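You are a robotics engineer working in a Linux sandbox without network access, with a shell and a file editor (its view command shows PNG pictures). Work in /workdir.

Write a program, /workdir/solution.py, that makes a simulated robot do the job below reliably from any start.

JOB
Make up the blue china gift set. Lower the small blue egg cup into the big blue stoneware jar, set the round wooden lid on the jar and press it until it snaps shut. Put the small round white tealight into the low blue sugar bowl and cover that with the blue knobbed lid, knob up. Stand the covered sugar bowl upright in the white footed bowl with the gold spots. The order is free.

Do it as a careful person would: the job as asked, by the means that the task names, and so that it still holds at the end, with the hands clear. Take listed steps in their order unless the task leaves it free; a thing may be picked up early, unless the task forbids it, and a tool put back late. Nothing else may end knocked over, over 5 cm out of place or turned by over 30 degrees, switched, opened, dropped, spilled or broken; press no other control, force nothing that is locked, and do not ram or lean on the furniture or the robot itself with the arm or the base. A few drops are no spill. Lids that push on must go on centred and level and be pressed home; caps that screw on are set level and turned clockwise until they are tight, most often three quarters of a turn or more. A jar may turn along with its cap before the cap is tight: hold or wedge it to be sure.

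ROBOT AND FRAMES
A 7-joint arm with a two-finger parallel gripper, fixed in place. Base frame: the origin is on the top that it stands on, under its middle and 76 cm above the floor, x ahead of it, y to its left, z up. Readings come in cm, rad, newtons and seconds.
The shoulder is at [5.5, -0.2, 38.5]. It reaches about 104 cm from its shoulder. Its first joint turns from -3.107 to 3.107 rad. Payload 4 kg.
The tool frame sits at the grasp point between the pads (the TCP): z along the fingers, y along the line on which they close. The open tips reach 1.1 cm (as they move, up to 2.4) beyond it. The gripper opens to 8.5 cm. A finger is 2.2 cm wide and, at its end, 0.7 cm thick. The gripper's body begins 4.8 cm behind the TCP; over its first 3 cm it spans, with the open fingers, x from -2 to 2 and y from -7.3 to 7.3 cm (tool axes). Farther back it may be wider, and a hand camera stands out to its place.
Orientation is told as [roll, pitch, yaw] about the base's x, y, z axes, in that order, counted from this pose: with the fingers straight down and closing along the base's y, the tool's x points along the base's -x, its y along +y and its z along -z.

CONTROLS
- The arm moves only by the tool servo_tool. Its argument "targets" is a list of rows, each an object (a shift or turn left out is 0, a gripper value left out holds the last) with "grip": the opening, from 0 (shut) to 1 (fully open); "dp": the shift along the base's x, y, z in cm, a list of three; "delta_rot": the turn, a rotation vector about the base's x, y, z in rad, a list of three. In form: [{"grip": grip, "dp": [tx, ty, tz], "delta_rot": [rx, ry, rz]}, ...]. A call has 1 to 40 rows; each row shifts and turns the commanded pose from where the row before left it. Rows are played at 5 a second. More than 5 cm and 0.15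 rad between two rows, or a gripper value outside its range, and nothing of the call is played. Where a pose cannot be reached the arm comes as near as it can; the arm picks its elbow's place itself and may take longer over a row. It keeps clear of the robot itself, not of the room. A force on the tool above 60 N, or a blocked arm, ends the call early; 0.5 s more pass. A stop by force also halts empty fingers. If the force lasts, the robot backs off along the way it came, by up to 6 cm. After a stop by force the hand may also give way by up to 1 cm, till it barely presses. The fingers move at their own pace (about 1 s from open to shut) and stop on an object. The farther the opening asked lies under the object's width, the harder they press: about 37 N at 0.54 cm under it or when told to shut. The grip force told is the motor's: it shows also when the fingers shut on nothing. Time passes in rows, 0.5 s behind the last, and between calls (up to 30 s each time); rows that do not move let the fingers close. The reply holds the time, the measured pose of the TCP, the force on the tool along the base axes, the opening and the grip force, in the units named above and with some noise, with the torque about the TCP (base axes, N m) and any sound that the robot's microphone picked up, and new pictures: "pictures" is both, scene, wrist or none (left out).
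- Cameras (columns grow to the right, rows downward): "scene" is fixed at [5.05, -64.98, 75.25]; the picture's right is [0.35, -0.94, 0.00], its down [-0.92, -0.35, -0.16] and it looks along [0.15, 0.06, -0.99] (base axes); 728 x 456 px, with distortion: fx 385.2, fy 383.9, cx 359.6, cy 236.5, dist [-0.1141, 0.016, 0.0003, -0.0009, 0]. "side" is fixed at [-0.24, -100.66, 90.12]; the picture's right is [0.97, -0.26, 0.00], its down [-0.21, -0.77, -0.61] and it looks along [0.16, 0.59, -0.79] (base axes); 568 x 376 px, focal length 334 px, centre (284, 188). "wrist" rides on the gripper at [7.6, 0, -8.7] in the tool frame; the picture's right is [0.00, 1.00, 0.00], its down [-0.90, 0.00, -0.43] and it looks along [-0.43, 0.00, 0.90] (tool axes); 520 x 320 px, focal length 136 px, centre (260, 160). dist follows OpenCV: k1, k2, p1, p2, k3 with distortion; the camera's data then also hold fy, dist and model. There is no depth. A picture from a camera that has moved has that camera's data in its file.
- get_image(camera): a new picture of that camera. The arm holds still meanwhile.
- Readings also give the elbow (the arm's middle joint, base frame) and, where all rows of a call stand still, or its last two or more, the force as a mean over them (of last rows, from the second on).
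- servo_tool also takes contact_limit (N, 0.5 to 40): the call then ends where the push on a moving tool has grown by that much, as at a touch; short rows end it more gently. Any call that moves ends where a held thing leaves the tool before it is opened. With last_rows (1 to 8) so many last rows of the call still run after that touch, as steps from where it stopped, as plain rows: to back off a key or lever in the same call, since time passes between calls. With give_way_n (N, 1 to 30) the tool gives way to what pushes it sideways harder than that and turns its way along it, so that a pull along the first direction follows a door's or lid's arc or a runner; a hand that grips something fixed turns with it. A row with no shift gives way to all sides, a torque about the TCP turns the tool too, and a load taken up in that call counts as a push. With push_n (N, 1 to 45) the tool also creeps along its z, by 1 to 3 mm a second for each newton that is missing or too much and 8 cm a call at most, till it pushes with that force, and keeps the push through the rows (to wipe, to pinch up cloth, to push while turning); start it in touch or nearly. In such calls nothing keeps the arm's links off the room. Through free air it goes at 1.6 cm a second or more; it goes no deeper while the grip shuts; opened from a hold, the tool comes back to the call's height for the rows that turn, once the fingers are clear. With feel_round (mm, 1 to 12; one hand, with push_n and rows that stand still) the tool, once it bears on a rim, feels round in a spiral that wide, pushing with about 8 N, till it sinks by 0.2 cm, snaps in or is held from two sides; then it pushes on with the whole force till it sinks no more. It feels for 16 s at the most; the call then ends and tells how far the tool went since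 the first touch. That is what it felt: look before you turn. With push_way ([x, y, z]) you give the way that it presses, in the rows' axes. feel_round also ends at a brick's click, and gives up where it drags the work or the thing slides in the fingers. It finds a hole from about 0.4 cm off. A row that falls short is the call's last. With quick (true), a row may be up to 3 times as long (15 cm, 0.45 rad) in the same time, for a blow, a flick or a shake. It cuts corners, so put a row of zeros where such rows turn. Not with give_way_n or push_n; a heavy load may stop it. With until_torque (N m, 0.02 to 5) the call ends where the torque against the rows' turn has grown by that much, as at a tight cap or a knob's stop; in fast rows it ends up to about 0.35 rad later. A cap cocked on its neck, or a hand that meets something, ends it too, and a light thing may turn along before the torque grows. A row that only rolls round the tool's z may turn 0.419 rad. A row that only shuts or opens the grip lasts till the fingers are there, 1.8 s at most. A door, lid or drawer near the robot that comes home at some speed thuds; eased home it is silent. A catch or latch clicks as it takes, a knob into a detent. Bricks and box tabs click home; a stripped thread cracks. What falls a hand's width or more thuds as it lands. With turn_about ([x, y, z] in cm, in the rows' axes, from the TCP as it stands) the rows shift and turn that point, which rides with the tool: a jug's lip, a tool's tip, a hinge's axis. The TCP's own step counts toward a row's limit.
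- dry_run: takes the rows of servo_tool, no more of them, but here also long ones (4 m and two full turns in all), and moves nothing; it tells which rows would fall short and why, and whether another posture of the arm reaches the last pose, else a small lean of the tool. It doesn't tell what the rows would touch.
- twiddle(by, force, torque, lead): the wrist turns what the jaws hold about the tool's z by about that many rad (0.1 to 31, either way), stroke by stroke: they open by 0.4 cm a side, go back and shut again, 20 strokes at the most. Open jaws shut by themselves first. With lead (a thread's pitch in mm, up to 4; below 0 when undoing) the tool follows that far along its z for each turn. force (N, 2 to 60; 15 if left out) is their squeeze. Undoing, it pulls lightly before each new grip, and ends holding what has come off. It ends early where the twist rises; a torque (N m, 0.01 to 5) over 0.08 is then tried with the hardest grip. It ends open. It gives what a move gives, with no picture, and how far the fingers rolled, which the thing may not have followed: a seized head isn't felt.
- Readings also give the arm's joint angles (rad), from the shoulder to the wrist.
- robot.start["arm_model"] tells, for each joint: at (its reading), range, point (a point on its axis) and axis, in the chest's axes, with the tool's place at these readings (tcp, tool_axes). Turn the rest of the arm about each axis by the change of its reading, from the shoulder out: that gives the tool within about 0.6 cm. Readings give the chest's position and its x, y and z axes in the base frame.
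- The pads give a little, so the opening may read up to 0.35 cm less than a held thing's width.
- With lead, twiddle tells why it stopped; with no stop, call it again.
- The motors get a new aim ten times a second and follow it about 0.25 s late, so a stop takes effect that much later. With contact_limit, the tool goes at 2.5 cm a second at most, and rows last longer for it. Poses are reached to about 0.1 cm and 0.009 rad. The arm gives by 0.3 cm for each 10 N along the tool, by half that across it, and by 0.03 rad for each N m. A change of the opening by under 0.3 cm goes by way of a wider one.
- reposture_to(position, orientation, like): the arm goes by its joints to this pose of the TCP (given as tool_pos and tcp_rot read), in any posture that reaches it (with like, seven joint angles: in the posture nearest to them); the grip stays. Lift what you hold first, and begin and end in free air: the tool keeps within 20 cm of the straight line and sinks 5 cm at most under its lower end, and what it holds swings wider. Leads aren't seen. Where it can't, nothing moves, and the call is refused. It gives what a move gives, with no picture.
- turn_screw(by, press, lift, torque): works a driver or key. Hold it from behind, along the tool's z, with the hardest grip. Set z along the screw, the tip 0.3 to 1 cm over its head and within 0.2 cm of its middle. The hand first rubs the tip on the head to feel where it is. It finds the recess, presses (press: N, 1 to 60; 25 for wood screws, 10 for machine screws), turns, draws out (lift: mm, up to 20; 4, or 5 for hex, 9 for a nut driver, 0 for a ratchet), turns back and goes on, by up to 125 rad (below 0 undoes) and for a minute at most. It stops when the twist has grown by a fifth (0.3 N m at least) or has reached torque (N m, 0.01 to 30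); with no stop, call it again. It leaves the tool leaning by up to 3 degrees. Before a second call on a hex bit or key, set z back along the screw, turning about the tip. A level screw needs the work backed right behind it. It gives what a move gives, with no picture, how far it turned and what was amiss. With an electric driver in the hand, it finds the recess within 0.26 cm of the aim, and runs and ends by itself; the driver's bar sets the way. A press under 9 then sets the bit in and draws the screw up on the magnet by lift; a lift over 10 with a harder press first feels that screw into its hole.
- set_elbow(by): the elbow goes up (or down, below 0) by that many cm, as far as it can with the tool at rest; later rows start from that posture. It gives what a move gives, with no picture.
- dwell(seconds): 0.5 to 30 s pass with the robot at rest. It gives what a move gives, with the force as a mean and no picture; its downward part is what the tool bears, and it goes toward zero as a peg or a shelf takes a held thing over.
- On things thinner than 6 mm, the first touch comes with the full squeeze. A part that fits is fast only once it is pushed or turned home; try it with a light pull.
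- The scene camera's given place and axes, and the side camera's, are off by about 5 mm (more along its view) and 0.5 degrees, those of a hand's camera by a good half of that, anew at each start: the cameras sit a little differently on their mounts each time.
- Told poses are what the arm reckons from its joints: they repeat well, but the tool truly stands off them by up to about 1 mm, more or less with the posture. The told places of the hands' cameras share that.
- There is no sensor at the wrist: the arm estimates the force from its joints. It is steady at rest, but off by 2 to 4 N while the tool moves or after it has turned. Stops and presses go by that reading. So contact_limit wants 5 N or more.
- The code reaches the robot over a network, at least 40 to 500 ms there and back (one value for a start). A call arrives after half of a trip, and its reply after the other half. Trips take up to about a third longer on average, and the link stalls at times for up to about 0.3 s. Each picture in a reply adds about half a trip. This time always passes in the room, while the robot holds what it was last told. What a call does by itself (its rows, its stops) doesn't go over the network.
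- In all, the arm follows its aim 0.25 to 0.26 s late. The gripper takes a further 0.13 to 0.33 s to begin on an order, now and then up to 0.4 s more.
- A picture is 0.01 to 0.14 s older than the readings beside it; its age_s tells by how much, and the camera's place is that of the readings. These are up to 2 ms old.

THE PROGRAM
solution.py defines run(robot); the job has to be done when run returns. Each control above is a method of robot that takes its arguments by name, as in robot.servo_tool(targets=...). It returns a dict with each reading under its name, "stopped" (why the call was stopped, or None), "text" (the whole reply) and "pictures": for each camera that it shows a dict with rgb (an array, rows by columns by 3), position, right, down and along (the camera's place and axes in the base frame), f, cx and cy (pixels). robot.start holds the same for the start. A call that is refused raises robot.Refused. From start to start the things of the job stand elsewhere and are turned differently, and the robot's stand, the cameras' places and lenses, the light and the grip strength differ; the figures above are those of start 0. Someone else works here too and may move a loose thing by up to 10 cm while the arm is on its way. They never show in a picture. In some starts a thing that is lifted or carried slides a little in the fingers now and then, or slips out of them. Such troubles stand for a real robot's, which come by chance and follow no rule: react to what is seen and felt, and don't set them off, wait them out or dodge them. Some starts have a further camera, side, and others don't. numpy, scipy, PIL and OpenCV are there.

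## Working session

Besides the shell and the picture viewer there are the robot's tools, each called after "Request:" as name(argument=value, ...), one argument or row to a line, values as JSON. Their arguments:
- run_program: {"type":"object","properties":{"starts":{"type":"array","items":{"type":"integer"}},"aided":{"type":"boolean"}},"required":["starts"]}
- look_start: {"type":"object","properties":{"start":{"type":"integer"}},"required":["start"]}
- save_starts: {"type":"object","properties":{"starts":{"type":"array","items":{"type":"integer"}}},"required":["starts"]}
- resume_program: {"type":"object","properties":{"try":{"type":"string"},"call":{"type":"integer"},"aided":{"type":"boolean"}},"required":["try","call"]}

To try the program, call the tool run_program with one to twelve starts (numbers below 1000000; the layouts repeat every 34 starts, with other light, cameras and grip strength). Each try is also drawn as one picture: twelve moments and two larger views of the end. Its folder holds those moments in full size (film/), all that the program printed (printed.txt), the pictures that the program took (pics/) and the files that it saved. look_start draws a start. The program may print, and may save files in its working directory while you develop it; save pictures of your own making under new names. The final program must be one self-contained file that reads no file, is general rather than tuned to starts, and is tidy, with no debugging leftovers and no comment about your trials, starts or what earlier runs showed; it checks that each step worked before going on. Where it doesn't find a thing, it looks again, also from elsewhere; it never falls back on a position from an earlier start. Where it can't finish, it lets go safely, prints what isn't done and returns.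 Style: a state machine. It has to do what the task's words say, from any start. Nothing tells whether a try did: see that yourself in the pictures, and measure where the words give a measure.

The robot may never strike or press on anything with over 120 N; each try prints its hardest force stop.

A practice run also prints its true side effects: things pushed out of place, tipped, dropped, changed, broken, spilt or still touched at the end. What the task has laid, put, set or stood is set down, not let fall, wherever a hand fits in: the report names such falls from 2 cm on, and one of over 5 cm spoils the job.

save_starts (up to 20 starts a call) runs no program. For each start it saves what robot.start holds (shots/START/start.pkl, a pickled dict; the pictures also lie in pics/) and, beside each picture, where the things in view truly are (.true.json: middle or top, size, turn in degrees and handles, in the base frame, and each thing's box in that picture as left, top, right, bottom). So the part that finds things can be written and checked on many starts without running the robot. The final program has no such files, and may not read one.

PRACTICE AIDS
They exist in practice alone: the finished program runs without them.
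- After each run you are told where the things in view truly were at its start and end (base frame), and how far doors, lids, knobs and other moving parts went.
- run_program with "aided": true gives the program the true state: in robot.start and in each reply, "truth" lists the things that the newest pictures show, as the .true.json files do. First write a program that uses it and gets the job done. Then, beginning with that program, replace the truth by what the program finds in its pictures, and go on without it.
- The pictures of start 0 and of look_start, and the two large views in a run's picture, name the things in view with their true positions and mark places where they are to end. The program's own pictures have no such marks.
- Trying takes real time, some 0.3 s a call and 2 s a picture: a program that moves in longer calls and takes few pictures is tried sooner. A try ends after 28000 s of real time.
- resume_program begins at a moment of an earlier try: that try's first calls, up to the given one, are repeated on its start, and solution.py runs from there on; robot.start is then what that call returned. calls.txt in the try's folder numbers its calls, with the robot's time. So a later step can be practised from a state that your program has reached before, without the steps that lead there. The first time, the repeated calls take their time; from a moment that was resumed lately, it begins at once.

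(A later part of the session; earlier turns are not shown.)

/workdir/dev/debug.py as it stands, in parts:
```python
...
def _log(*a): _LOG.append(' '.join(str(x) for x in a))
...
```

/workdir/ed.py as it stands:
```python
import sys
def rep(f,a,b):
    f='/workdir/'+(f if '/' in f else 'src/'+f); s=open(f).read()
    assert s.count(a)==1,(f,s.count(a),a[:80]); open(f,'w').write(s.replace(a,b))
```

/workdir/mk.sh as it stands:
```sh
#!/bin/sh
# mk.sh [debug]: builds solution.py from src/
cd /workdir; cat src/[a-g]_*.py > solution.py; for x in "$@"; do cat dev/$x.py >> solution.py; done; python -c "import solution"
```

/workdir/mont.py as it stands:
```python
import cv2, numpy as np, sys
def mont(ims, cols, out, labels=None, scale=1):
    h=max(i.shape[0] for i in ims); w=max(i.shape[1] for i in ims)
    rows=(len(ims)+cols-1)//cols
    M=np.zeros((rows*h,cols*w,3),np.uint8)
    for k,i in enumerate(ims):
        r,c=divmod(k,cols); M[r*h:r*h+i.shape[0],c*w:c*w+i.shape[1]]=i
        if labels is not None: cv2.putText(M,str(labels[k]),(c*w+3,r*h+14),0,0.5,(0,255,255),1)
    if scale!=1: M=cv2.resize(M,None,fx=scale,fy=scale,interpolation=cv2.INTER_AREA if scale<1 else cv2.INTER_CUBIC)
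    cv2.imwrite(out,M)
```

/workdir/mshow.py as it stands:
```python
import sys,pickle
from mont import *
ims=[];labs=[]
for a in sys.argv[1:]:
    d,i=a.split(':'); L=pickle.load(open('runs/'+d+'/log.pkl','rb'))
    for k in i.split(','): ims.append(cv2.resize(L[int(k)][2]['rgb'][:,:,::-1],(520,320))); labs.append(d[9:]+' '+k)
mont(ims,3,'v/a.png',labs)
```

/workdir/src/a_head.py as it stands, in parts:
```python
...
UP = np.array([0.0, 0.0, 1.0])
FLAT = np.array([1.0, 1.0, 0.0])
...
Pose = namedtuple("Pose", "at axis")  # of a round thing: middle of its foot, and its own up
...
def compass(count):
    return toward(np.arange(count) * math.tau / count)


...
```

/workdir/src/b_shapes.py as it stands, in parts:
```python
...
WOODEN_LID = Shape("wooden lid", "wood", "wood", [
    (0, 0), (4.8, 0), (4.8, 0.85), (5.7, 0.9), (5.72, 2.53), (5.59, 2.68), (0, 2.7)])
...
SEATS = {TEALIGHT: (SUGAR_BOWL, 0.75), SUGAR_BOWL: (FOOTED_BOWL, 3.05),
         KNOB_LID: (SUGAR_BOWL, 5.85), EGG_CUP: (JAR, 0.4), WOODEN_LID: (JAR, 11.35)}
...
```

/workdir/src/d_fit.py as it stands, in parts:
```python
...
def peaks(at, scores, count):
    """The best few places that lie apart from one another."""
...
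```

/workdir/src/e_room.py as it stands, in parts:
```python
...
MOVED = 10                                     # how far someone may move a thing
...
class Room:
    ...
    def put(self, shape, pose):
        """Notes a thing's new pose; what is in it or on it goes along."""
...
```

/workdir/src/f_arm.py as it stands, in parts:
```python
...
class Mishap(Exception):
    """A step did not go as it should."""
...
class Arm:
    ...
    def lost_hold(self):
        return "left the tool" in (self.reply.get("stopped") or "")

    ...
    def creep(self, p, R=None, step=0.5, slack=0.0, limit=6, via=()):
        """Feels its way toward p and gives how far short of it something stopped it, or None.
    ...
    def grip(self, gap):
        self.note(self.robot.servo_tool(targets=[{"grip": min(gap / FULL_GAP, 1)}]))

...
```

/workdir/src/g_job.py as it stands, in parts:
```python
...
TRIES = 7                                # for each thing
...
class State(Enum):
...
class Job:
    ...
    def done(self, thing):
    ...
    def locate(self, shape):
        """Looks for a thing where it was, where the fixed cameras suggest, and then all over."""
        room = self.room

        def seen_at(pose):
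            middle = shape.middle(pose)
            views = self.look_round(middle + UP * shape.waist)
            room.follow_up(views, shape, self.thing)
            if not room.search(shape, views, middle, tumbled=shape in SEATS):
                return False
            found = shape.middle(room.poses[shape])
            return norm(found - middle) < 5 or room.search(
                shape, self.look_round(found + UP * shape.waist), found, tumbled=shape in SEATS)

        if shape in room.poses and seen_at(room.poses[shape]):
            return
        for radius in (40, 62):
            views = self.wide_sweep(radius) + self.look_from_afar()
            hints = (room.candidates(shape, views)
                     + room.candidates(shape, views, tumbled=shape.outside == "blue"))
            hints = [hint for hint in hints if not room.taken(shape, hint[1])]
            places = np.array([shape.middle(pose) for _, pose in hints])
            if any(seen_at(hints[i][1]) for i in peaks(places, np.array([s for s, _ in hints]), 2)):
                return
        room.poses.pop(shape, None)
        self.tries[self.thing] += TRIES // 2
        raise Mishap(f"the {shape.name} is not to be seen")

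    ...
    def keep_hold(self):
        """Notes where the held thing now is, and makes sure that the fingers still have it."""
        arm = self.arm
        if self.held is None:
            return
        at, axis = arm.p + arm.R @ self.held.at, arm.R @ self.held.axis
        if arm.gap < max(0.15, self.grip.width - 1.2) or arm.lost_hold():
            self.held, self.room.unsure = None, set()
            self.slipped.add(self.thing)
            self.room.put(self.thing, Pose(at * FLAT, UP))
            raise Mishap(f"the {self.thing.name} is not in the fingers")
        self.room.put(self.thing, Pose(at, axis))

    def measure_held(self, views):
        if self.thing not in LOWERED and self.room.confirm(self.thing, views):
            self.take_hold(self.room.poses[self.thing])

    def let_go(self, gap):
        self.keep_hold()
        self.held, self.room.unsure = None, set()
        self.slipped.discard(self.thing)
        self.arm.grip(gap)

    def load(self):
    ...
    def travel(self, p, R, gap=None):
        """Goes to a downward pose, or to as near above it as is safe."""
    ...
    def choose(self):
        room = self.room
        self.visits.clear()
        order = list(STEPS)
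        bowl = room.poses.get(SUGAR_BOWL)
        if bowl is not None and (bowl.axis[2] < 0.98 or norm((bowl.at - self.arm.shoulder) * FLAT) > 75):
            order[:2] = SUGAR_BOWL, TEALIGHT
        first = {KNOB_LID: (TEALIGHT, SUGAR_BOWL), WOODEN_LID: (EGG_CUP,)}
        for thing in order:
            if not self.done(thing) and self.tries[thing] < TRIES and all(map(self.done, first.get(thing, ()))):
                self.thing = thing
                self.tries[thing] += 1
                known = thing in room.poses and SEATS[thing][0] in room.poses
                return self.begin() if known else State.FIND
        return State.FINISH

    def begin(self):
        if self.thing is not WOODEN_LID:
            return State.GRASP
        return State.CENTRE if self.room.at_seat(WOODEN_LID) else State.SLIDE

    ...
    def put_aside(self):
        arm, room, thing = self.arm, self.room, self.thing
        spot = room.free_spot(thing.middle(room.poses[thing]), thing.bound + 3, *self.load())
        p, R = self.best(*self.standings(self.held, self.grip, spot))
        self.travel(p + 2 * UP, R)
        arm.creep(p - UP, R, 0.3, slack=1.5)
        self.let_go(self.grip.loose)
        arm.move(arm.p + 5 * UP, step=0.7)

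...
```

```bash
cd /workdir && grep -v "^     #\|   pic" runs/021_start1/log.txt | cut -c1-170 | sed -n 10,110p
```

```text
== GRASP tealight cpu 21
   plan [57.38  4.87  2.79] att [ 0.02  0.24 -0.09] 
   confirm True merit 1.04 view 1.00 tealight [56.86  4.91  0.85] tilt 0.0 | err [-0.14  0.01 -0.05] true tilt 0
   follow_up unseen [] stale []
== CARRY tealight cpu 21
!! DROP tealight 16/24 [70.88 18.22  8.6 ]
!! carry: the tealight is not in the fingers
== RECOVER tealight cpu 21
 = locate tealight
   follow_up unseen ['jar', 'egg cup', 'wooden lid'] stale []
   search True merit 0.99 view 1.00 tealight [66.9  16.58  0.85] tilt 0.0 | err [-0.1   0.08 -0.05] true tilt 180
== CHOOSE tealight cpu 22
== GRASP tealight cpu 22
   plan [66.9  16.58  2.69] att [0.   0.   0.43] 
   confirm True merit 1.02 view 1.00 tealight [66.86 16.56  0.85] tilt 0.0 | err [-0.14  0.06 -0.05] true tilt 180
   follow_up unseen [] stale []
== CARRY tealight cpu 22
   confirm True merit 0.59 view 0.56 sugar bowl [71.43 25.78  3.27] tilt 0.0 | err [-0.07  0.08 -0.03] true tilt 0
== SET_DOWN tealight cpu 22
== CHECK tealight cpu 22
   follow_up unseen ['jar', 'egg cup', 'wooden lid'] stale []
   confirm True merit 0.59 view 1.00 sugar bowl [71.36 25.76  3.27] tilt 0.0 | err [-0.14  0.06 -0.03] true tilt 0
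   confirm True merit 0.68 view 1.00 tealight [71.47 25.84  1.66] tilt 4.0 | err [-0.13  0.04 -0.04] true tilt 180
   misfit [0.19 0.06 3.97]
== CHOOSE tealight cpu 23
== GRASP sugar bowl cpu 23
   plan [68.97 22.91  7.34] att [ 0.    0.   -1.05] 
   confirm True merit 0.80 view 0.88 sugar bowl [71.37 25.71  3.27] tilt 0.0 | err [-0.13  0.01 -0.03] true tilt 0
   follow_up unseen [] stale []
== CARRY sugar bowl cpu 23
!! DROP sugar bowl 11/25 [72.97 15.98  6.29]
!! carry: the sugar bowl is not in the fingers
== RECOVER sugar bowl cpu 23
 = locate sugar bowl
   follow_up unseen ['jar', 'egg cup', 'wooden lid'] stale ['tealight']
   search True merit 0.97 view 1.00 sugar bowl [68.26 12.12  4.01] tilt 60.3 | err [-0.04  0.02 -0.09] true tilt 60
   search True merit 0.85 view 1.00 sugar bowl [68.22 12.12  4.08] tilt 59.7 | err [-0.08  0.02 -0.02] true tilt 60
== CHOOSE sugar bowl cpu 51
== GRASP sugar bowl cpu 51
   plan [65.6  10.09  6.28] att [ 0.27 -0.65 -2.47] fallen
   missing False merit 0.41 view 1.00 sugar bowl [68.22 12.12  4.08] tilt 59.7 | err [-0.08  0.02 -0.02] true tilt 60
   follow_up unseen [] stale ['tealight']
!! grasp: the sugar bowl is not in the fingers
== RECOVER sugar bowl cpu 52
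 = locate sugar bowl
   follow_up unseen ['jar', 'egg cup', 'wooden lid'] stale ['tealight']
   search False merit 0.00 view 1.00 sugar bowl [70.28 14.09  3.27] tilt 0.0 | err [ 4.48  4.69 -7.33] true tilt 22
   follow_up unseen ['egg cup', 'jar', 'knobbed lid', 'wooden lid'] stale ['tealight']
   search False merit 0.02 view 0.50 sugar bowl [70.28 14.09  3.27] tilt 0.0 | err [-14.42   6.59 -14.23] true tilt 7
   follow_up unseen ['egg cup', 'jar', 'knobbed lid', 'wooden lid'] stale ['tealight']
   search False merit 0.01 view 0.50 sugar bowl [70.28 14.09  3.27] tilt 0.0 | err [-14.12   4.59 -14.13] true tilt 7
   follow_up unseen ['egg cup', 'jar', 'knobbed lid', 'wooden lid'] stale ['tealight']
   search False merit 0.01 view 0.50 sugar bowl [70.28 14.09  3.27] tilt 0.0 | err [-14.42   5.29 -14.23] true tilt 7
!! recover: the sugar bowl is not to be seen
== RECOVER sugar bowl cpu 201
== CHOOSE sugar bowl cpu 201
== FIND tealight cpu 201
 = locate sugar bowl
   follow_up unseen ['egg cup', 'jar', 'knobbed lid', 'wooden lid'] stale []
   search False sugar bowl
   follow_up unseen ['egg cup', 'jar', 'knobbed lid', 'wooden lid'] stale []
   search False sugar bowl
   follow_up unseen ['egg cup', 'jar', 'knobbed lid', 'wooden lid'] stale []
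   search False sugar bowl
!! find: the sugar bowl is not to be seen
== RECOVER tealight cpu 345
 = locate tealight
   follow_up unseen ['jar', 'egg cup', 'wooden lid'] stale []
   search False merit 0.00 view 1.00 tealight [70.39 14.17  1.66] tilt 4.0 | err [ 2.79  4.17 -4.64] true tilt 62
   follow_up unseen ['egg cup', 'wooden lid', 'knobbed lid', 'jar', 'footed bowl'] stale []
   search False merit 0.00 view 0.00 tealight [70.39 14.17  1.66] tilt 4.0 | err [50.69 40.47 -3.74] true tilt 51
   follow_up unseen ['egg cup', 'wooden lid', 'knobbed lid', 'jar', 'footed bowl'] stale []
   search False merit 0.00 view 0.00 tealight [70.39 14.17  1.66] tilt 4.0 | err [-6.71 44.47 -4.14] true tilt 41
   follow_up unseen ['jar', 'footed bowl'] stale []
   search False merit 0.00 view 0.00 tealight [70.39 14.17  1.66] tilt 4.0 | err [ 81.19 -14.63 -14.34] true tilt 51
   search True merit 0.67 view 0.44 jar [46.24  1.24  6.12] tilt 0.0 | err [-0.06  0.14  0.02] true tilt 0
   follow_up unseen ['egg cup', 'wooden lid', 'knobbed lid'] stale []
   search False merit 0.00 view 1.00 tealight [70.39 14.17  1.66] tilt 4.0 | err [  9.99  27.07 -12.24] true tilt 51
!! recover: the tealight is not to be seen
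== RECOVER tealight cpu 379
== CHOOSE tealight cpu 380
== FIND sugar bowl cpu 380
 = locate footed bowl
   follow_up unseen ['jar', 'egg cup', 'wooden lid'] stale []
   search True merit 0.56 view 1.00 footed bowl [76.17  1.98  3.4 ] tilt 0.0 | err [-0.83  1.08  0.  ] true tilt 0
 = locate sugar bowl
   follow_up unseen ['egg cup', 'jar', 'knobbed lid', 'wooden lid'] stale []
   search False sugar bowl
   follow_up unseen ['egg cup', 'jar', 'knobbed lid', 'wooden lid'] stale []
   search False sugar bowl
   follow_up unseen ['egg cup', 'jar', 'knobbed lid', 'wooden lid'] stale []
   search False sugar bowl
   follow_up unseen ['egg cup', 'jar', 'knobbed lid', 'wooden lid'] stale []
   search False sugar bowl
!! find: the sugar bowl is not to be seen
== RECOVER sugar bowl cpu 528
== CHOOSE sugar bowl cpu 528
== GRASP egg cup cpu 528
   plan [ 1.63 25.02  6.99] att [-0.    0.09  0.  ] 
   confirm True merit 0.71 view 0.94 egg cup [-0.44 24.47  3.1 ] tilt 0.0 | err [-0.04 -0.03  0.  ] true tilt 0
   follow_up unseen [] stale []
```

```bash
cd /workdir && cat > e_tmp.py <<'EOF'
from ed import rep
rep('g_job.py','''        if arm.gap < max(0.15, self.grip.width - 1.2) or arm.lost_hold():
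            self.held, self.room.unsure = None, set()
            self.slipped.add(self.thing)
            self.room.put(self.thing, Pose(at * FLAT, UP))
            raise Mishap(f"the {self.thing.name} is not in the fingers")
        self.room.put(self.thing, Pose(at, axis))
''','''        self.room.put(self.thing, Pose(at, axis))
        if arm.gap > max(0.15, self.grip.width - 1.2) and not arm.lost_hold():
            return
        arm.grip(0)
        if arm.gap > 0.2:
            self.grip = self.grip._replace(width=arm.gap, loose=arm.gap + 1.5)
            raise Mishap(f"the {self.thing.name} has shifted in the fingers")
        self.held, self.room.unsure = None, set()
        self.slipped.add(self.thing)
        self.room.put(self.thing, Pose(at * FLAT, UP))
        raise Mishap(f"the {self.thing.name} is not in the fingers")
''')
rep('g_job.py','''        self.travel(p + 2 * UP, R)
        arm.creep(p - UP, R, 0.3, slack=1.5)''','''        self.travel(p + 5 * UP, R)
        arm.creep(p - UP, R, 0.3, slack=1.5)''')
EOF
python e_tmp.py; grep -n "DROP egg" runs/021_start0/log.txt; awk '/DROP egg/{f=1} f' runs/021_start0/log.txt | grep -v "^     #" | cut -c1-170 | head -90; python mshow.py 021_start0:92,93,94,95,96,97
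```

```text
299:!! DROP egg cup 35/40 [  7.42 -45.94  13.77]
!! DROP egg cup 35/40 [  7.42 -45.94  13.77]
!! carry: the egg cup is not in the fingers
== RECOVER egg cup cpu 85
 = locate egg cup
   pic 78 wrist
   pic 79 wrist
   pic 80 wrist
   follow_up unseen ['footed bowl'] stale []
   search False merit 0.03 view 0.88 egg cup [  7.42 -45.93   3.1 ] tilt 0.0 | err [  0.62  -0.23 -12.2 ] true tilt 0
   pic 81 wrist
   pic 82 wrist
   pic 83 wrist
   pic 84 wrist
   pic 85 wrist
   pic 86 wrist
   pic 87 scene
   pic 88 side
   pic 89 wrist
   pic 90 wrist
   pic 91 wrist
   follow_up unseen ['jar', 'wooden lid'] stale []
   search False merit 0.00 view 0.00 egg cup [  7.42 -45.93   3.1 ] tilt 0.0 | err [  0.62  -0.23 -12.2 ] true tilt 0
   pic 92 wrist
   pic 93 wrist
   pic 94 wrist
   follow_up unseen ['footed bowl'] stale []
   search False merit 0.00 view 0.63 egg cup [  7.42 -45.93   3.1 ] tilt 0.0 | err [-1.58 -3.63  0.8 ] true tilt 86
   pic 95 wrist
   pic 96 wrist
   pic 97 wrist
   pic 98 wrist
   pic 99 wrist
   pic 100 scene
   pic 101 side
   pic 102 wrist
   pic 103 wrist
   pic 104 wrist
   follow_up unseen ['jar', 'wooden lid', 'footed bowl'] stale []
   search False merit 0.00 view 0.00 egg cup [  7.42 -45.93   3.1 ] tilt 0.0 | err [-1.58 -3.63  0.8 ] true tilt 86
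   pic 105 wrist
   pic 106 wrist
   pic 107 wrist
   follow_up unseen ['jar', 'wooden lid', 'footed bowl'] stale []
   search False merit 0.00 view 0.00 egg cup [  7.42 -45.93   3.1 ] tilt 0.0 | err [-1.58 -3.63  0.8 ] true tilt 86
!! recover: the egg cup is not to be seen
== RECOVER egg cup cpu 236
== CHOOSE egg cup cpu 236
== FIND egg cup cpu 236
 = locate jar
   pic 108 wrist
   pic 109 wrist
   pic 110 wrist
   follow_up unseen ['footed bowl'] stale []
   search True merit 0.70 view 1.00 jar [  4.17 -50.02   6.12] tilt 0.0 | err [-0.03 -0.02  0.02] true tilt 0
 = locate egg cup
   pic 111 wrist
   pic 112 wrist
   pic 113 wrist
   pic 114 wrist
   pic 115 wrist
   pic 116 wrist
   pic 117 scene
   pic 118 side
   pic 119 wrist
   pic 120 wrist
   pic 121 wrist
   follow_up unseen ['jar', 'wooden lid'] stale []
   search False egg cup
   pic 122 wrist
   pic 123 wrist
   pic 124 wrist
   follow_up unseen ['footed bowl'] stale []
   search False egg cup
   pic 125 wrist
   pic 126 wrist
   pic 127 wrist
   pic 128 wrist
   pic 129 wrist
   pic 130 scene
   pic 131 side
   pic 132 wrist
   pic 133 wrist
   pic 134 wrist
   follow_up unseen ['jar', 'wooden lid', 'footed bowl'] stale []
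   search False egg cup
   pic 135 wrist
   pic 136 wrist
   pic 137 wrist
   follow_up unseen ['jar', 'wooden lid', 'footed bowl'] stale []
   search False egg cup
```

View /workdir/v/a.png

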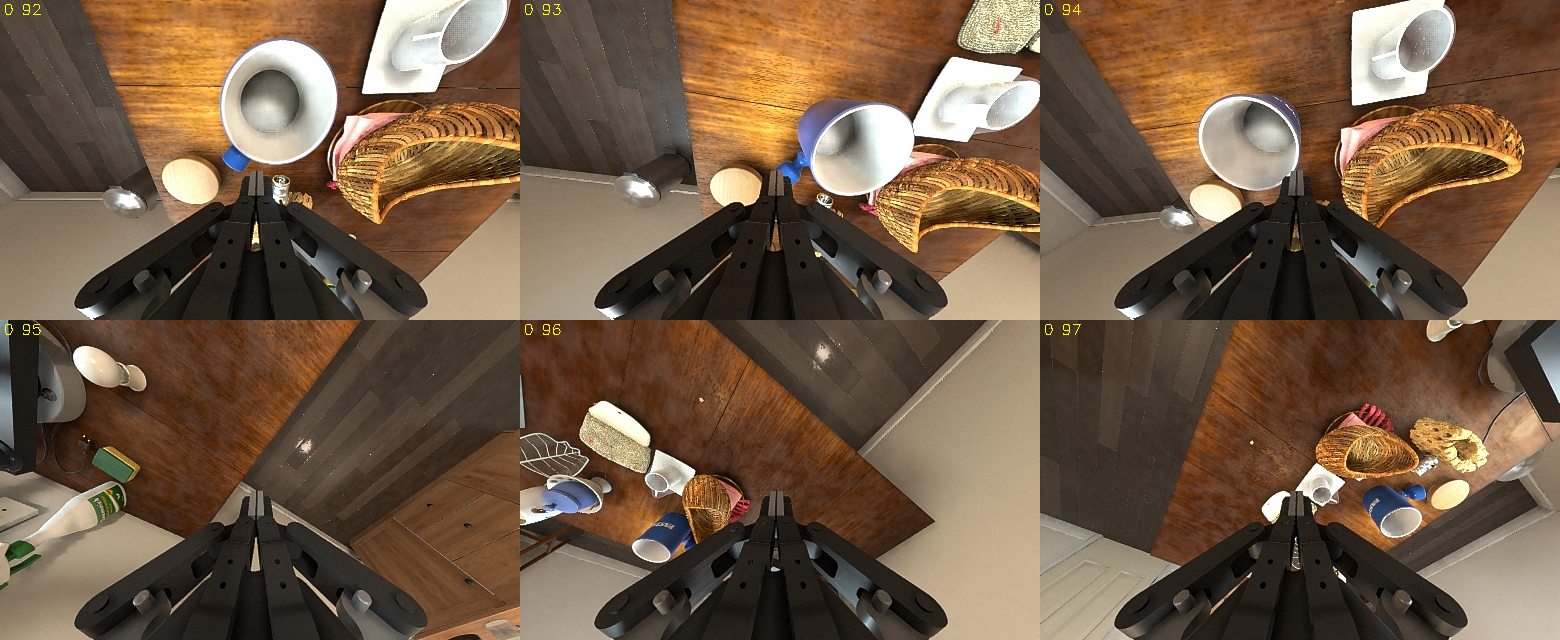

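```bash
cd /workdir && cat > e_tmp.py <<'EOF'
from ed import rep
rep('g_job.py','''        """Looks for a thing where it was, where the fixed cameras suggest, and then all over."""
        room = self.room

        def seen_at(pose):
            middle = shape.middle(pose)
            views''','''        """Looks for a thing where it was, from all round that place, and then all over the table."""
        room = self.room

        def seen_at(middle):
            views''')
rep('g_job.py','''        if shape in room.poses and seen_at(room.poses[shape]):
            return
''','''        if shape in room.poses:
            last = shape.middle(room.poses[shape])
            if any(map(seen_at, [last, *(last + MOVED * compass(3))])):
                return
''')
rep('g_job.py','''            if any(seen_at(hints[i][1]) for i in peaks(places, np.array([s for s, _ in hints]), 2)):''',
'''            if any(seen_at(places[i]) for i in peaks(places, np.array([s for s, _ in hints]), 2)):''')
rep('g_job.py','''        for thing in order:
            if not self.done(thing) and self.tries[thing] < TRIES and all(map(self.done, first.get(thing, ()))):
                self.thing = thing
                self.tries[thing] += 1
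                known = thing in room.poses and SEATS[thing][0] in room.poses
                return self.begin() if known else State.FIND
''','''        lost = {thing: not {thing, SEATS[thing][0]} <= set(room.poses) for thing in order}
        for thing in sorted(order, key=lost.get):
            ready = all(map(self.done, first.get(thing, ())))
            if ready and not self.done(thing) and self.tries[thing] < TRIES:
                self.thing = thing
                self.tries[thing] += 1
                return State.FIND if lost[thing] else self.begin()
''')
EOF
python e_tmp.py; cat dev/lidonly.py dev/nojar.py; cat src/a_head.py; grep -c . runs/021_start0/calls.txt; grep -n -B4 -A3 "DROP egg" runs/021_start{0,7}/log.txt | cut -c1-150
```

```text
_done=Job.done
Job.done=lambda s,t:_done(s,t) if t is WOODEN_LID else True

_done=Job.done
Job.done=lambda s,t: t in (EGG_CUP,WOODEN_LID) or _done(s,t)
"""Makes up the blue china gift set.

The things are found by fitting models of their shapes to the camera pictures.
A state machine (class Job) then picks the next step from what it sees, does
it, and looks whether it worked. Lengths are in cm, angles in rad.
"""
import math
from collections import Counter, namedtuple
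from enum import Enum, auto
from itertools import cycle, product

import cv2
import numpy as np
from scipy import ndimage, sparse
from scipy.sparse.csgraph import dijkstra
from scipy.spatial.transform import Rotation, Slerp

# ---------------------------------------------------------------- geometry

UP = np.array([0.0, 0.0, 1.0])
FLAT = np.array([1.0, 1.0, 0.0])
TOOL_DOWN = np.diag([-1.0, 1.0, -1.0])

Pose = namedtuple("Pose", "at axis")  # of a round thing: middle of its foot, and its own up


def norm(v):
    return np.linalg.norm(v, axis=-1)


def unit(v):
    return v / np.maximum(norm(v), 1e-9)[..., None]


def ramp(x, zero, one):
    return np.clip((x - zero) / (one - zero), 0, 1)


def wrap(angle):
    return (angle + math.pi) % math.tau - math.pi


def bearing(v):
    return math.atan2(v[1], v[0])


def toward(angle):
    return np.stack([np.cos(angle), np.sin(angle), np.zeros_like(angle)], -1)


def compass(count):
    return toward(np.arange(count) * math.tau / count)


def between(a, b):
    return math.atan2(norm(np.cross(a, b)), a @ b)


def turn(vector):
    return cv2.Rodrigues(np.asarray(vector, float))[0]


def rotvec(R):
    return Rotation.from_matrix(R).as_rotvec()


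def align(a, b):
    """The least turn that takes direction a to direction b."""
    axis = np.cross(a, b)
    if norm(axis) < 1e-6:
        axis = np.cross(a, np.eye(3)[np.argmin(np.abs(a))])
    return turn(unit(axis) * between(a, b))


def frame(z, x):
    """Tool axes with the given z, and x as near to the given one as can be."""
    z = unit(z)
    x = unit(x - z * (x @ z))
    return np.column_stack([x, np.cross(z, x), z])


def tip_reach(gap):
    """How far the fingertips stand beyond the TCP at this opening."""
    return math.sqrt(5.75 ** 2 - (gap / 2 - 0.565) ** 2) - 3.3

313
runs/021_start0/log.txt-295-== CARRY egg cup cpu 85
runs/021_start0/log.txt-296-     #190 servo 33  t 429.7 [5.6, -45.17, 20.97] F [-0.1, 1.1, -0.6] gap 0.59  
runs/021_start0/log.txt-297-     #191 servo 1  t 431.4 [5.6, -45.17, 20.96] F [0.1, 0.8, 0.0] gap 3.0  
runs/021_start0/log.txt-298-     #192 servo 1  t 433.1 [5.59, -45.17, 20.95] F [0.1, 0.8, 0.1] gap 0.0  
runs/021_start0/log.txt:299:!! DROP egg cup 35/40 [  7.42 -45.94  13.77]
runs/021_start0/log.txt-300-!! carry: the egg cup is not in the fingers
runs/021_start0/log.txt-301-== RECOVER egg cup cpu 85
runs/021_start0/log.txt-302-     #193 servo 5  t 434.9 [5.59, -45.19, 29.12] F [0.0, 0.3, 1.0] gap 0.0  
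--
runs/021_start7/log.txt-230-== CARRY egg cup cpu 26
runs/021_start7/log.txt-231-     #140 servo 35  t 298.6 [48.02, 3.99, 21.16] F [-0.3, 1.4, -2.1] gap 0.67  
runs/021_start7/log.txt-232-     #141 servo 1  t 300.2 [48.04, 3.99, 21.17] F [0.8, 1.3, -0.9] gap 3.04  
runs/021_start7/log.txt-233-     #142 servo 1  t 302.0 [48.04, 3.99, 21.17] F [1.2, 1.4, -0.5] gap 0.0  
runs/021_start7/log.txt:234:!! DROP egg cup 34/36 [49.48  6.08 14.27]
runs/021_start7/log.txt-235-!! carry: the egg cup is not in the fingers
runs/021_start7/log.txt-236-== RECOVER egg cup cpu 26
runs/021_start7/log.txt-237-     #143 servo 4  t 303.6 [48.03, 3.99, 29.02] F [-1.8, 1.6, -1.8] gap 0.0  
```

```bash
cd /workdir && cat > dev/liddrop.py <<'EOF'

# opens the fingers once while the wooden lid is carried (recovery practice)
import random
_fly=Job.fly; _once=[1]
def _f(s,path,gap=None):
    if s.thing is WOODEN_LID and s.held is not None and _once:
        _once.pop(); a=random.Random(repr(s.robot.start['tool_pos'])).random()
        p=path[0][0]*(1-a)+path[1][0]*a; R=Slerp([0,1],Rotation.from_matrix([path[0][1],path[1][1]]))(a).as_matrix()
        _fly(s,[path[0],(p,R)]); s.arm.grip(5); s.arm.grip(0)
        _log('!! DROP lid %.2f'%a,s.room.poses[s.thing].at); s.keep_hold()
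    return _fly(s,path,gap)
Job.fly=_f
EOF
./mk.sh debug lidonly liddrop
```

```text
(no output)
```

Request:
run_program(
  starts=[0,1,3,7,10,14],
  aided=true,
)

```text
start 0: the program ran to its end; ended at 428 s after 183 calls; force stops 0; side effects: stoneware jar/cap on the floor; picture: runs/022_start0/film.png
truly, at the start (base frame, cm): blue egg cup middle [25.5, -16.1, 3.1], turned -85.0 degrees; stoneware jar middle [4.2, -50.0, 6.1], turned -62.0 degrees; tealight middle [7.7, -61.5, 0.9], turned -102.0 degrees; sugar bowl middle [23.6, -68.4, 3.3], turned -66.0 degrees; sugar bowl lid middle [21.6, -50.6, 1.8], turned 166.0 degrees; footed bowl middle [2.3, -76.2, 3.4], turned 90.0 degrees; lid middle [20.0, -35.0, 1.4], turned 90.0 degrees; driftwood lamp middle [1.1, -30.6, 4.3], turned -2.0 degrees
truly, at the end (base frame, cm): blue egg cup middle [25.5, -16.1, 3.1], turned -85.0 degrees; stoneware jar middle [4.2, -50.0, 6.1], turned -62.0 degrees; tealight middle [7.7, -61.5, 0.9], turned -102.0 degrees; sugar bowl middle [23.6, -68.4, 3.3], turned -66.0 degrees; sugar bowl lid middle [21.6, -50.6, 1.8], turned 166.0 degrees; footed bowl middle [2.3, -76.2, 3.4], turned 90.0 degrees; woven basket middle [-16.9, -42.8, 8.7], turned 90.0 degrees; plastic wrap middle [-16.2, -57.9, 3.8]; espresso cup middle [-15.1, -58.0, 3.7], turned 90.0 degrees; square saucer middle [-16.3, -57.9, 0.7], turned 92.0 degrees; fringed towel middle [-16.1, -42.5, 2.0], its own corners [[-22.0, -48.6, 2.3], [-22.2, -36.4, 1.6], [-22.9, -36.4, 3.7], [-22.5, -48.6, 3.3]], 26% lying open; round wooden tray middle [-16.6, -42.1, 1.1], turned 90.0 degrees; towel tassel middle [-19.7, -33.7, 2.1]; towel tassel middle [-21.5, -34.1, 1.8]; beaded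 purse middle [-15.5, -73.9, 0.7], turned 87.0 degrees; purse flap middle [-24.0, -73.1, 1.0], turned to 165.0 degrees (shut 0.0, open 165.0)
truly, parts that move: lamp switch slides from 0 (shut) to 7 (open) mm: 0 at the start, 0 to 0 on the way, 0 at the end; purse flap turns from 0 (shut) to 165 (open) degrees: 165 at the start, 165 to 165 on the way, 165 at the end; right long flap turns from 0 (shut) to 150 (open) degrees: 104 at the start, 104 to 104 on the way, 104 at the end; near short flap turns from 0 (shut) to 150 (open) degrees: 104 at the start, 104 to 104 on the way, 104 at the end; far short flap turns from 0 (shut) to 150 (open) degrees: 104 at the start, 104 to 104 on the way, 104 at the end
lay: the wooden lid is not in the fingers
recover: the wooden lid is not to be seen
find: the wooden lid is not to be seen
Not done: the wooden lid is not pressed shut on the jar.

start 1: the program ran to its end; ended at 394 s after 143 calls; force stops 0; side effects: none; picture: runs/022_start1/film.png
truly, at the start (base frame, cm): blue egg cup middle [-0.4, 24.5, 3.1], turned -57.0 degrees; stoneware jar middle [47.5, 6.2, 6.1], turned -5.0 degrees; tealight middle [57.0, 4.9, 0.9], turned 79.0 degrees; sugar bowl middle [71.5, 25.7, 3.3], turned 62.0 degrees; sugar bowl lid middle [57.2, 24.2, 1.8], turned -97.0 degrees; footed bowl middle [76.3, 2.2, 3.4], turned 180.0 degrees; woven basket middle [42.8, -16.9, 8.7], turned -180.0 degrees; plastic wrap middle [57.9, -16.3, 3.8]; fringed towel middle [42.5, -16.2, 2.0], its own corners [[48.6, -22.1, 2.3], [36.3, -22.2, 1.6], [36.4, -22.9, 3.7], [48.6, -22.5, 3.3]], 26% lying open; espresso cup middle [57.9, -15.2, 3.7], turned 180.0 degrees; towel tassel middle [34.1, -21.6, 1.8]; round wooden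 tray middle [42.0, -16.7, 1.1], turned 180.0 degrees; towel tassel middle [33.7, -19.7, 2.1]; towel tassel middle [33.6, -18.2, 2.2]; towel tassel middle [33.6, -16.5, 2.2]; square saucer middle [57.8, -16.3, 0.7], turned -178.0 degrees
truly, at the end (base frame, cm): blue egg cup middle [-0.4, 24.5, 3.1], turned -57.0 degrees; stoneware jar middle [47.5, 6.2, 6.1], turned -5.0 degrees; tealight middle [57.0, 4.9, 0.9], turned 79.0 degrees; sugar bowl middle [71.5, 25.7, 3.3], turned 62.0 degrees; sugar bowl lid middle [57.2, 24.2, 1.8], turned -97.0 degrees; footed bowl middle [76.3, 2.2, 3.4], turned 180.0 degrees; lid middle [40.0, 14.5, 1.6], turned -144.0 degrees; driftwood lamp middle [30.7, 1.1, 4.3], turned 88.0 degrees; woven basket middle [42.8, -16.9, 8.7], turned -180.0 degrees; towel tassel middle [34.7, -10.2, 2.2]; towel tassel middle [34.2, -11.4, 1.8]; towel tassel middle [33.7, -13.1, 2.0]; fringed towel middle [42.5, -16.2, 2.0], its own corners [[48.6, -22.1, 2.3], [36.3, -22.2, 1.6], [36.4, -22.9, 3.7], [48.6, -22.5, 3.3]], 26% lying open; towel tassel middle [33.6, -14.6, 2.2]; plastic wrap middle [57.9, -16.3, 3.8]; towel tassel middle [33.6, -16.5, 2.2]
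truly, parts that move: parcel scale tare button slides from 0 (shut) to 2 (open) mm: -0 at the start, -0 to -0 on the way, -0 at the end; purse flap turns from 0 (shut) to 165 (open) degrees: 165 at the start, 165 to 165 on the way, 165 at the end; lamp switch slides from 0 (shut) to 7 (open) mm: 0 at the start, 0 to 0 on the way, 0 at the end
lay: the wooden lid is not in the fingers
slide: the wooden lid does not lie the right way up
slide: the fingertips did not come down on the wooden lid
slide: the fingertips did not come down on the wooden lid
slide: the fingertips did not come down on the wooden lid
slide: the fingertips did not come down on the wooden lid
slide: the fingertips did not come down on the wooden lid
Not done: the wooden lid is not pressed shut on the jar.

start 3: the program ran to its end; ended at 343 s after 158 calls; force stops 0; side effects: none; picture: runs/022_start3/film.png
truly, at the start (base frame, cm): blue egg cup middle [11.9, 24.7, 3.1], turned -135.0 degrees; stoneware jar middle [57.3, 7.6, 6.1], turned 178.0 degrees; tealight middle [61.6, -2.0, 0.9], turned -176.0 degrees; sugar bowl middle [67.4, 22.4, 3.3], turned -144.0 degrees; sugar bowl lid middle [53.2, 23.4, 1.8], turned -130.0 degrees; footed bowl middle [76.3, 2.3, 3.4], turned -180.0 degrees; lid middle [35.0, 20.0, 1.4], turned 180.0 degrees
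truly, at the end (base frame, cm): blue egg cup middle [11.9, 24.7, 3.1], turned -135.0 degrees; stoneware jar middle [57.3, 7.6, 6.1], turned 178.0 degrees; tealight middle [61.6, -2.0, 0.9], turned -176.0 degrees; sugar bowl middle [67.4, 22.4, 3.3], turned -144.0 degrees; sugar bowl lid middle [53.2, 23.4, 1.8], turned -130.0 degrees; footed bowl middle [76.3, 2.3, 3.4], turned -180.0 degrees; lid middle [31.3, 28.7, 1.4], turned 81.0 degrees; driftwood lamp middle [30.8, 1.1, 4.3], turned 92.0 degrees; towel tassel middle [34.7, -10.1, 2.2]; towel tassel middle [34.2, -11.3, 1.8]
truly, parts that move: lamp switch slides from 0 (shut) to 7 (open) mm: 0 at the start, 0 to 0 on the way, 0 at the end; purse flap turns from 0 (shut) to 165 (open) degrees: 165 at the start, 165 to 165 on the way, 165 at the end
lay: the wooden lid is not in the fingers
slide: the wooden lid does not lie the right way up
slide: the wooden lid does not lie the right way up
slide: the fingertips did not come down on the wooden lid
slide: the wooden lid does not lie the right way up
slide: the wooden lid does not lie the right way up
slide: the wooden lid does not lie the right way up
Not done: the wooden lid is not pressed shut on the jar.

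start 7: the program ran to its end; ended at 459 s after 187 calls; force stops 0; side effects: stoneware jar/cap on the floor; picture: runs/022_start7/film.png
truly, at the start (base frame, cm): blue egg cup middle [16.4, 20.5, 3.1], turned -14.0 degrees; stoneware jar middle [49.8, 1.8, 6.1], turned 83.0 degrees; tealight middle [65.7, 1.7, 0.9], turned -73.0 degrees; sugar bowl middle [80.9, 26.4, 3.3], turned -174.0 degrees; sugar bowl lid middle [47.6, 24.1, 1.8], turned 52.0 degrees; footed bowl middle [76.3, 2.2, 3.4], turned 180.0 degrees; woven basket middle [42.8, -16.9, 8.7], turned -180.0 degrees; plastic wrap middle [57.9, -16.3, 3.8]; espresso cup middle [57.9, -15.2, 3.7], turned 180.0 degrees; square saucer middle [57.8, -16.3, 0.7], turned -178.0 degrees; fringed towel middle [42.5, -16.2, 2.0], its own corners [[48.6, -22.1, 2.3], [36.3, -22.2, 1.6], [36.4, -22.9, 3.7], [48.6, -22.5, 3.3]], 26% lying open; round wooden tray middle [42.0, -16.7, 1.1], turned 180.0 degrees; towel tassel middle [34.7, -10.2, 2.2]; towel tassel middle [34.2, -11.4, 1.8]; towel tassel middle [33.7, -13.1, 2.0]; towel tassel middle [33.6, -14.6, 2.2]
truly, at the end (base frame, cm): blue egg cup middle [16.4, 20.5, 3.1], turned -14.0 degrees; stoneware jar middle [49.8, 1.8, 6.1], turned 83.0 degrees; tealight middle [65.7, 1.7, 0.9], turned -73.0 degrees; sugar bowl middle [80.9, 26.4, 3.3], turned -174.0 degrees; sugar bowl lid middle [47.6, 24.1, 1.8], turned 52.0 degrees; footed bowl middle [76.3, 2.2, 3.4], turned 180.0 degrees; driftwood lamp middle [30.7, 1.1, 4.3], turned 88.0 degrees
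truly, parts that move: lamp switch slides from 0 (shut) to 7 (open) mm: 0 at the start, 0 to 0 on the way, 0 at the end; purse flap turns from 0 (shut) to 165 (open) degrees: 165 at the start, 165 to 165 on the way, 165 at the end; right long flap turns from 0 (shut) to 150 (open) degrees: 104 at the start, 104 to 104 on the way, 104 at the end
lay: the wooden lid is not in the fingers
recover: the wooden lid is not to be seen
find: the wooden lid is not to be seen
Not done: the wooden lid is not pressed shut on the jar.

start 10: the program ran to its end; ended at 340 s after 141 calls; force stops 0; side effects: none; picture: runs/022_start10/film.png
truly, at the start (base frame, cm): blue egg cup middle [23.5, 21.0, 3.1], turned 84.0 degrees; stoneware jar middle [51.4, 8.2, 6.1], turned 6.0 degrees; tealight middle [63.2, 5.2, 0.9], turned 83.0 degrees; sugar bowl middle [72.4, 25.5, 3.3], turned -66.0 degrees; sugar bowl lid middle [56.9, 26.3, 1.8], turned 74.0 degrees; footed bowl middle [76.3, 2.2, 3.4], turned 180.0 degrees; woven basket middle [42.8, -16.9, 8.7], turned -180.0 degrees; plastic wrap middle [57.9, -16.3, 3.8]; espresso cup middle [57.9, -15.2, 3.7], turned 180.0 degrees; fringed towel middle [42.5, -16.2, 2.0], its own corners [[48.6, -22.1, 2.3], [36.3, -22.2, 1.6], [36.4, -22.9, 3.7], [48.6, -22.5, 3.3]], 26% lying open; square saucer middle [57.8, -16.3, 0.7], turned -178.0 degrees; round wooden tray middle [42.0, -16.7, 1.1], turned 180.0 degrees; towel tassel middle [34.7, -10.2, 2.2]; towel tassel middle [33.6, -14.6, 2.2]; towel tassel middle [34.2, -11.4, 1.8]; towel tassel middle [33.7, -13.1, 2.0]
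truly, at the end (base frame, cm): blue egg cup middle [23.5, 21.0, 3.1], turned 84.0 degrees; stoneware jar middle [51.4, 8.2, 6.1], turned 6.0 degrees; tealight middle [63.2, 5.2, 0.9], turned 83.0 degrees; sugar bowl middle [72.4, 25.5, 3.3], turned -66.0 degrees; sugar bowl lid middle [56.9, 26.3, 1.8], turned 74.0 degrees; footed bowl middle [76.3, 2.2, 3.4], turned 180.0 degrees; lid middle [38.9, 10.3, 1.4], turned 134.0 degrees; driftwood lamp middle [30.7, 1.1, 4.3], turned 88.0 degrees; woven basket middle [42.8, -16.9, 8.7], turned -180.0 degrees; towel tassel middle [34.7, -10.2, 2.2]; towel tassel middle [34.2, -11.4, 1.8]; towel tassel middle [33.7, -13.1, 2.0]; fringed towel middle [42.5, -16.2, 2.0], its own corners [[48.6, -22.1, 2.3], [36.3, -22.2, 1.6], [36.4, -22.9, 3.7], [48.6, -22.5, 3.3]], 26% lying open; towel tassel middle [33.6, -14.6, 2.2]; plastic wrap middle [57.9, -16.3, 3.8]; round wooden tray middle [42.0, -16.7, 1.1], turned 180.0 degrees
truly, parts that move: lamp switch slides from 0 (shut) to 7 (open) mm: 0 at the start, 0 to 0 on the way, 0 at the end; purse flap turns from 0 (shut) to 165 (open) degrees: 165 at the start, 165 to 165 on the way, 165 at the end
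lay: the wooden lid is not in the fingers
slide: the wooden lid does not lie the right way up
slide: the wooden lid does not lie the right way up
slide: the wooden lid does not lie the right way up
slide: the fingertips did not come down on the wooden lid
slide: the wooden lid does not lie the right way up
slide: the fingertips did not come down on the wooden lid
Not done: the wooden lid is not pressed shut on the jar.

start 14: the program ran to its end; ended at 220 s after 120 calls; force stops 0; side effects: none; picture: runs/022_start14/film.png
truly, at the start (base frame, cm): blue egg cup middle [28.6, 7.1, 3.1], turned 78.0 degrees; stoneware jar middle [35.1, -30.5, 6.1], turned 131.0 degrees; tealight middle [50.6, -36.2, 0.9], turned -29.0 degrees; sugar bowl middle [56.9, -28.9, 3.3], turned -151.0 degrees; sugar bowl lid middle [49.4, -19.1, 1.8], turned -71.0 degrees; footed bowl middle [55.5, -52.3, 3.4], turned 135.0 degrees; lid middle [38.9, -10.6, 1.4], turned 135.0 degrees
truly, at the end (base frame, cm): blue egg cup middle [28.6, 7.1, 3.1], turned 78.0 degrees; stoneware jar middle [35.1, -30.5, 6.1], turned 131.0 degrees; tealight middle [50.6, -36.2, 0.9], turned -29.0 degrees; sugar bowl middle [56.9, -28.9, 3.3], turned -151.0 degrees; sugar bowl lid middle [49.4, -19.1, 1.8], turned -70.0 degrees; footed bowl middle [55.5, -52.3, 3.4], turned 135.0 degrees; lid middle [35.2, -30.5, 12.7], turned 111.0 degrees; driftwood lamp middle [22.4, -20.9, 4.3], turned 43.0 degrees; woven basket middle [18.3, -42.2, 8.7], turned 135.0 degrees; fringed towel middle [18.6, -41.5, 2.0], its own corners [[18.8, -50.0, 2.3], [10.0, -41.4, 1.6], [9.5, -42.0, 3.7], [18.4, -50.3, 3.3]], 26% lying open; towel tassel middle [12.1, -35.4, 2.2]; round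 wooden tray middle [18.0, -41.5, 1.1], turned 135.0 degrees; plastic wrap middle [29.4, -52.4, 3.8]; towel tassel middle [10.9, -36.6, 2.2]; espresso cup middle [30.3, -51.7, 3.7], turned 135.0 degrees; towel tassel middle [9.9, -37.8, 2.1]
truly, parts that move: lamp switch slides from 0 (shut) to 7 (open) mm: 0 at the start, 0 to 0 on the way, 0 at the end; purse flap turns from 0 (shut) to 165 (open) degrees: 165 at the start, 165 to 165 on the way, 165 at the end
lay: the wooden lid is not in the fingers
The gift set is made up.
```

```bash
cd /workdir && ./mk.sh debug drop
```

```text
(no output)
```

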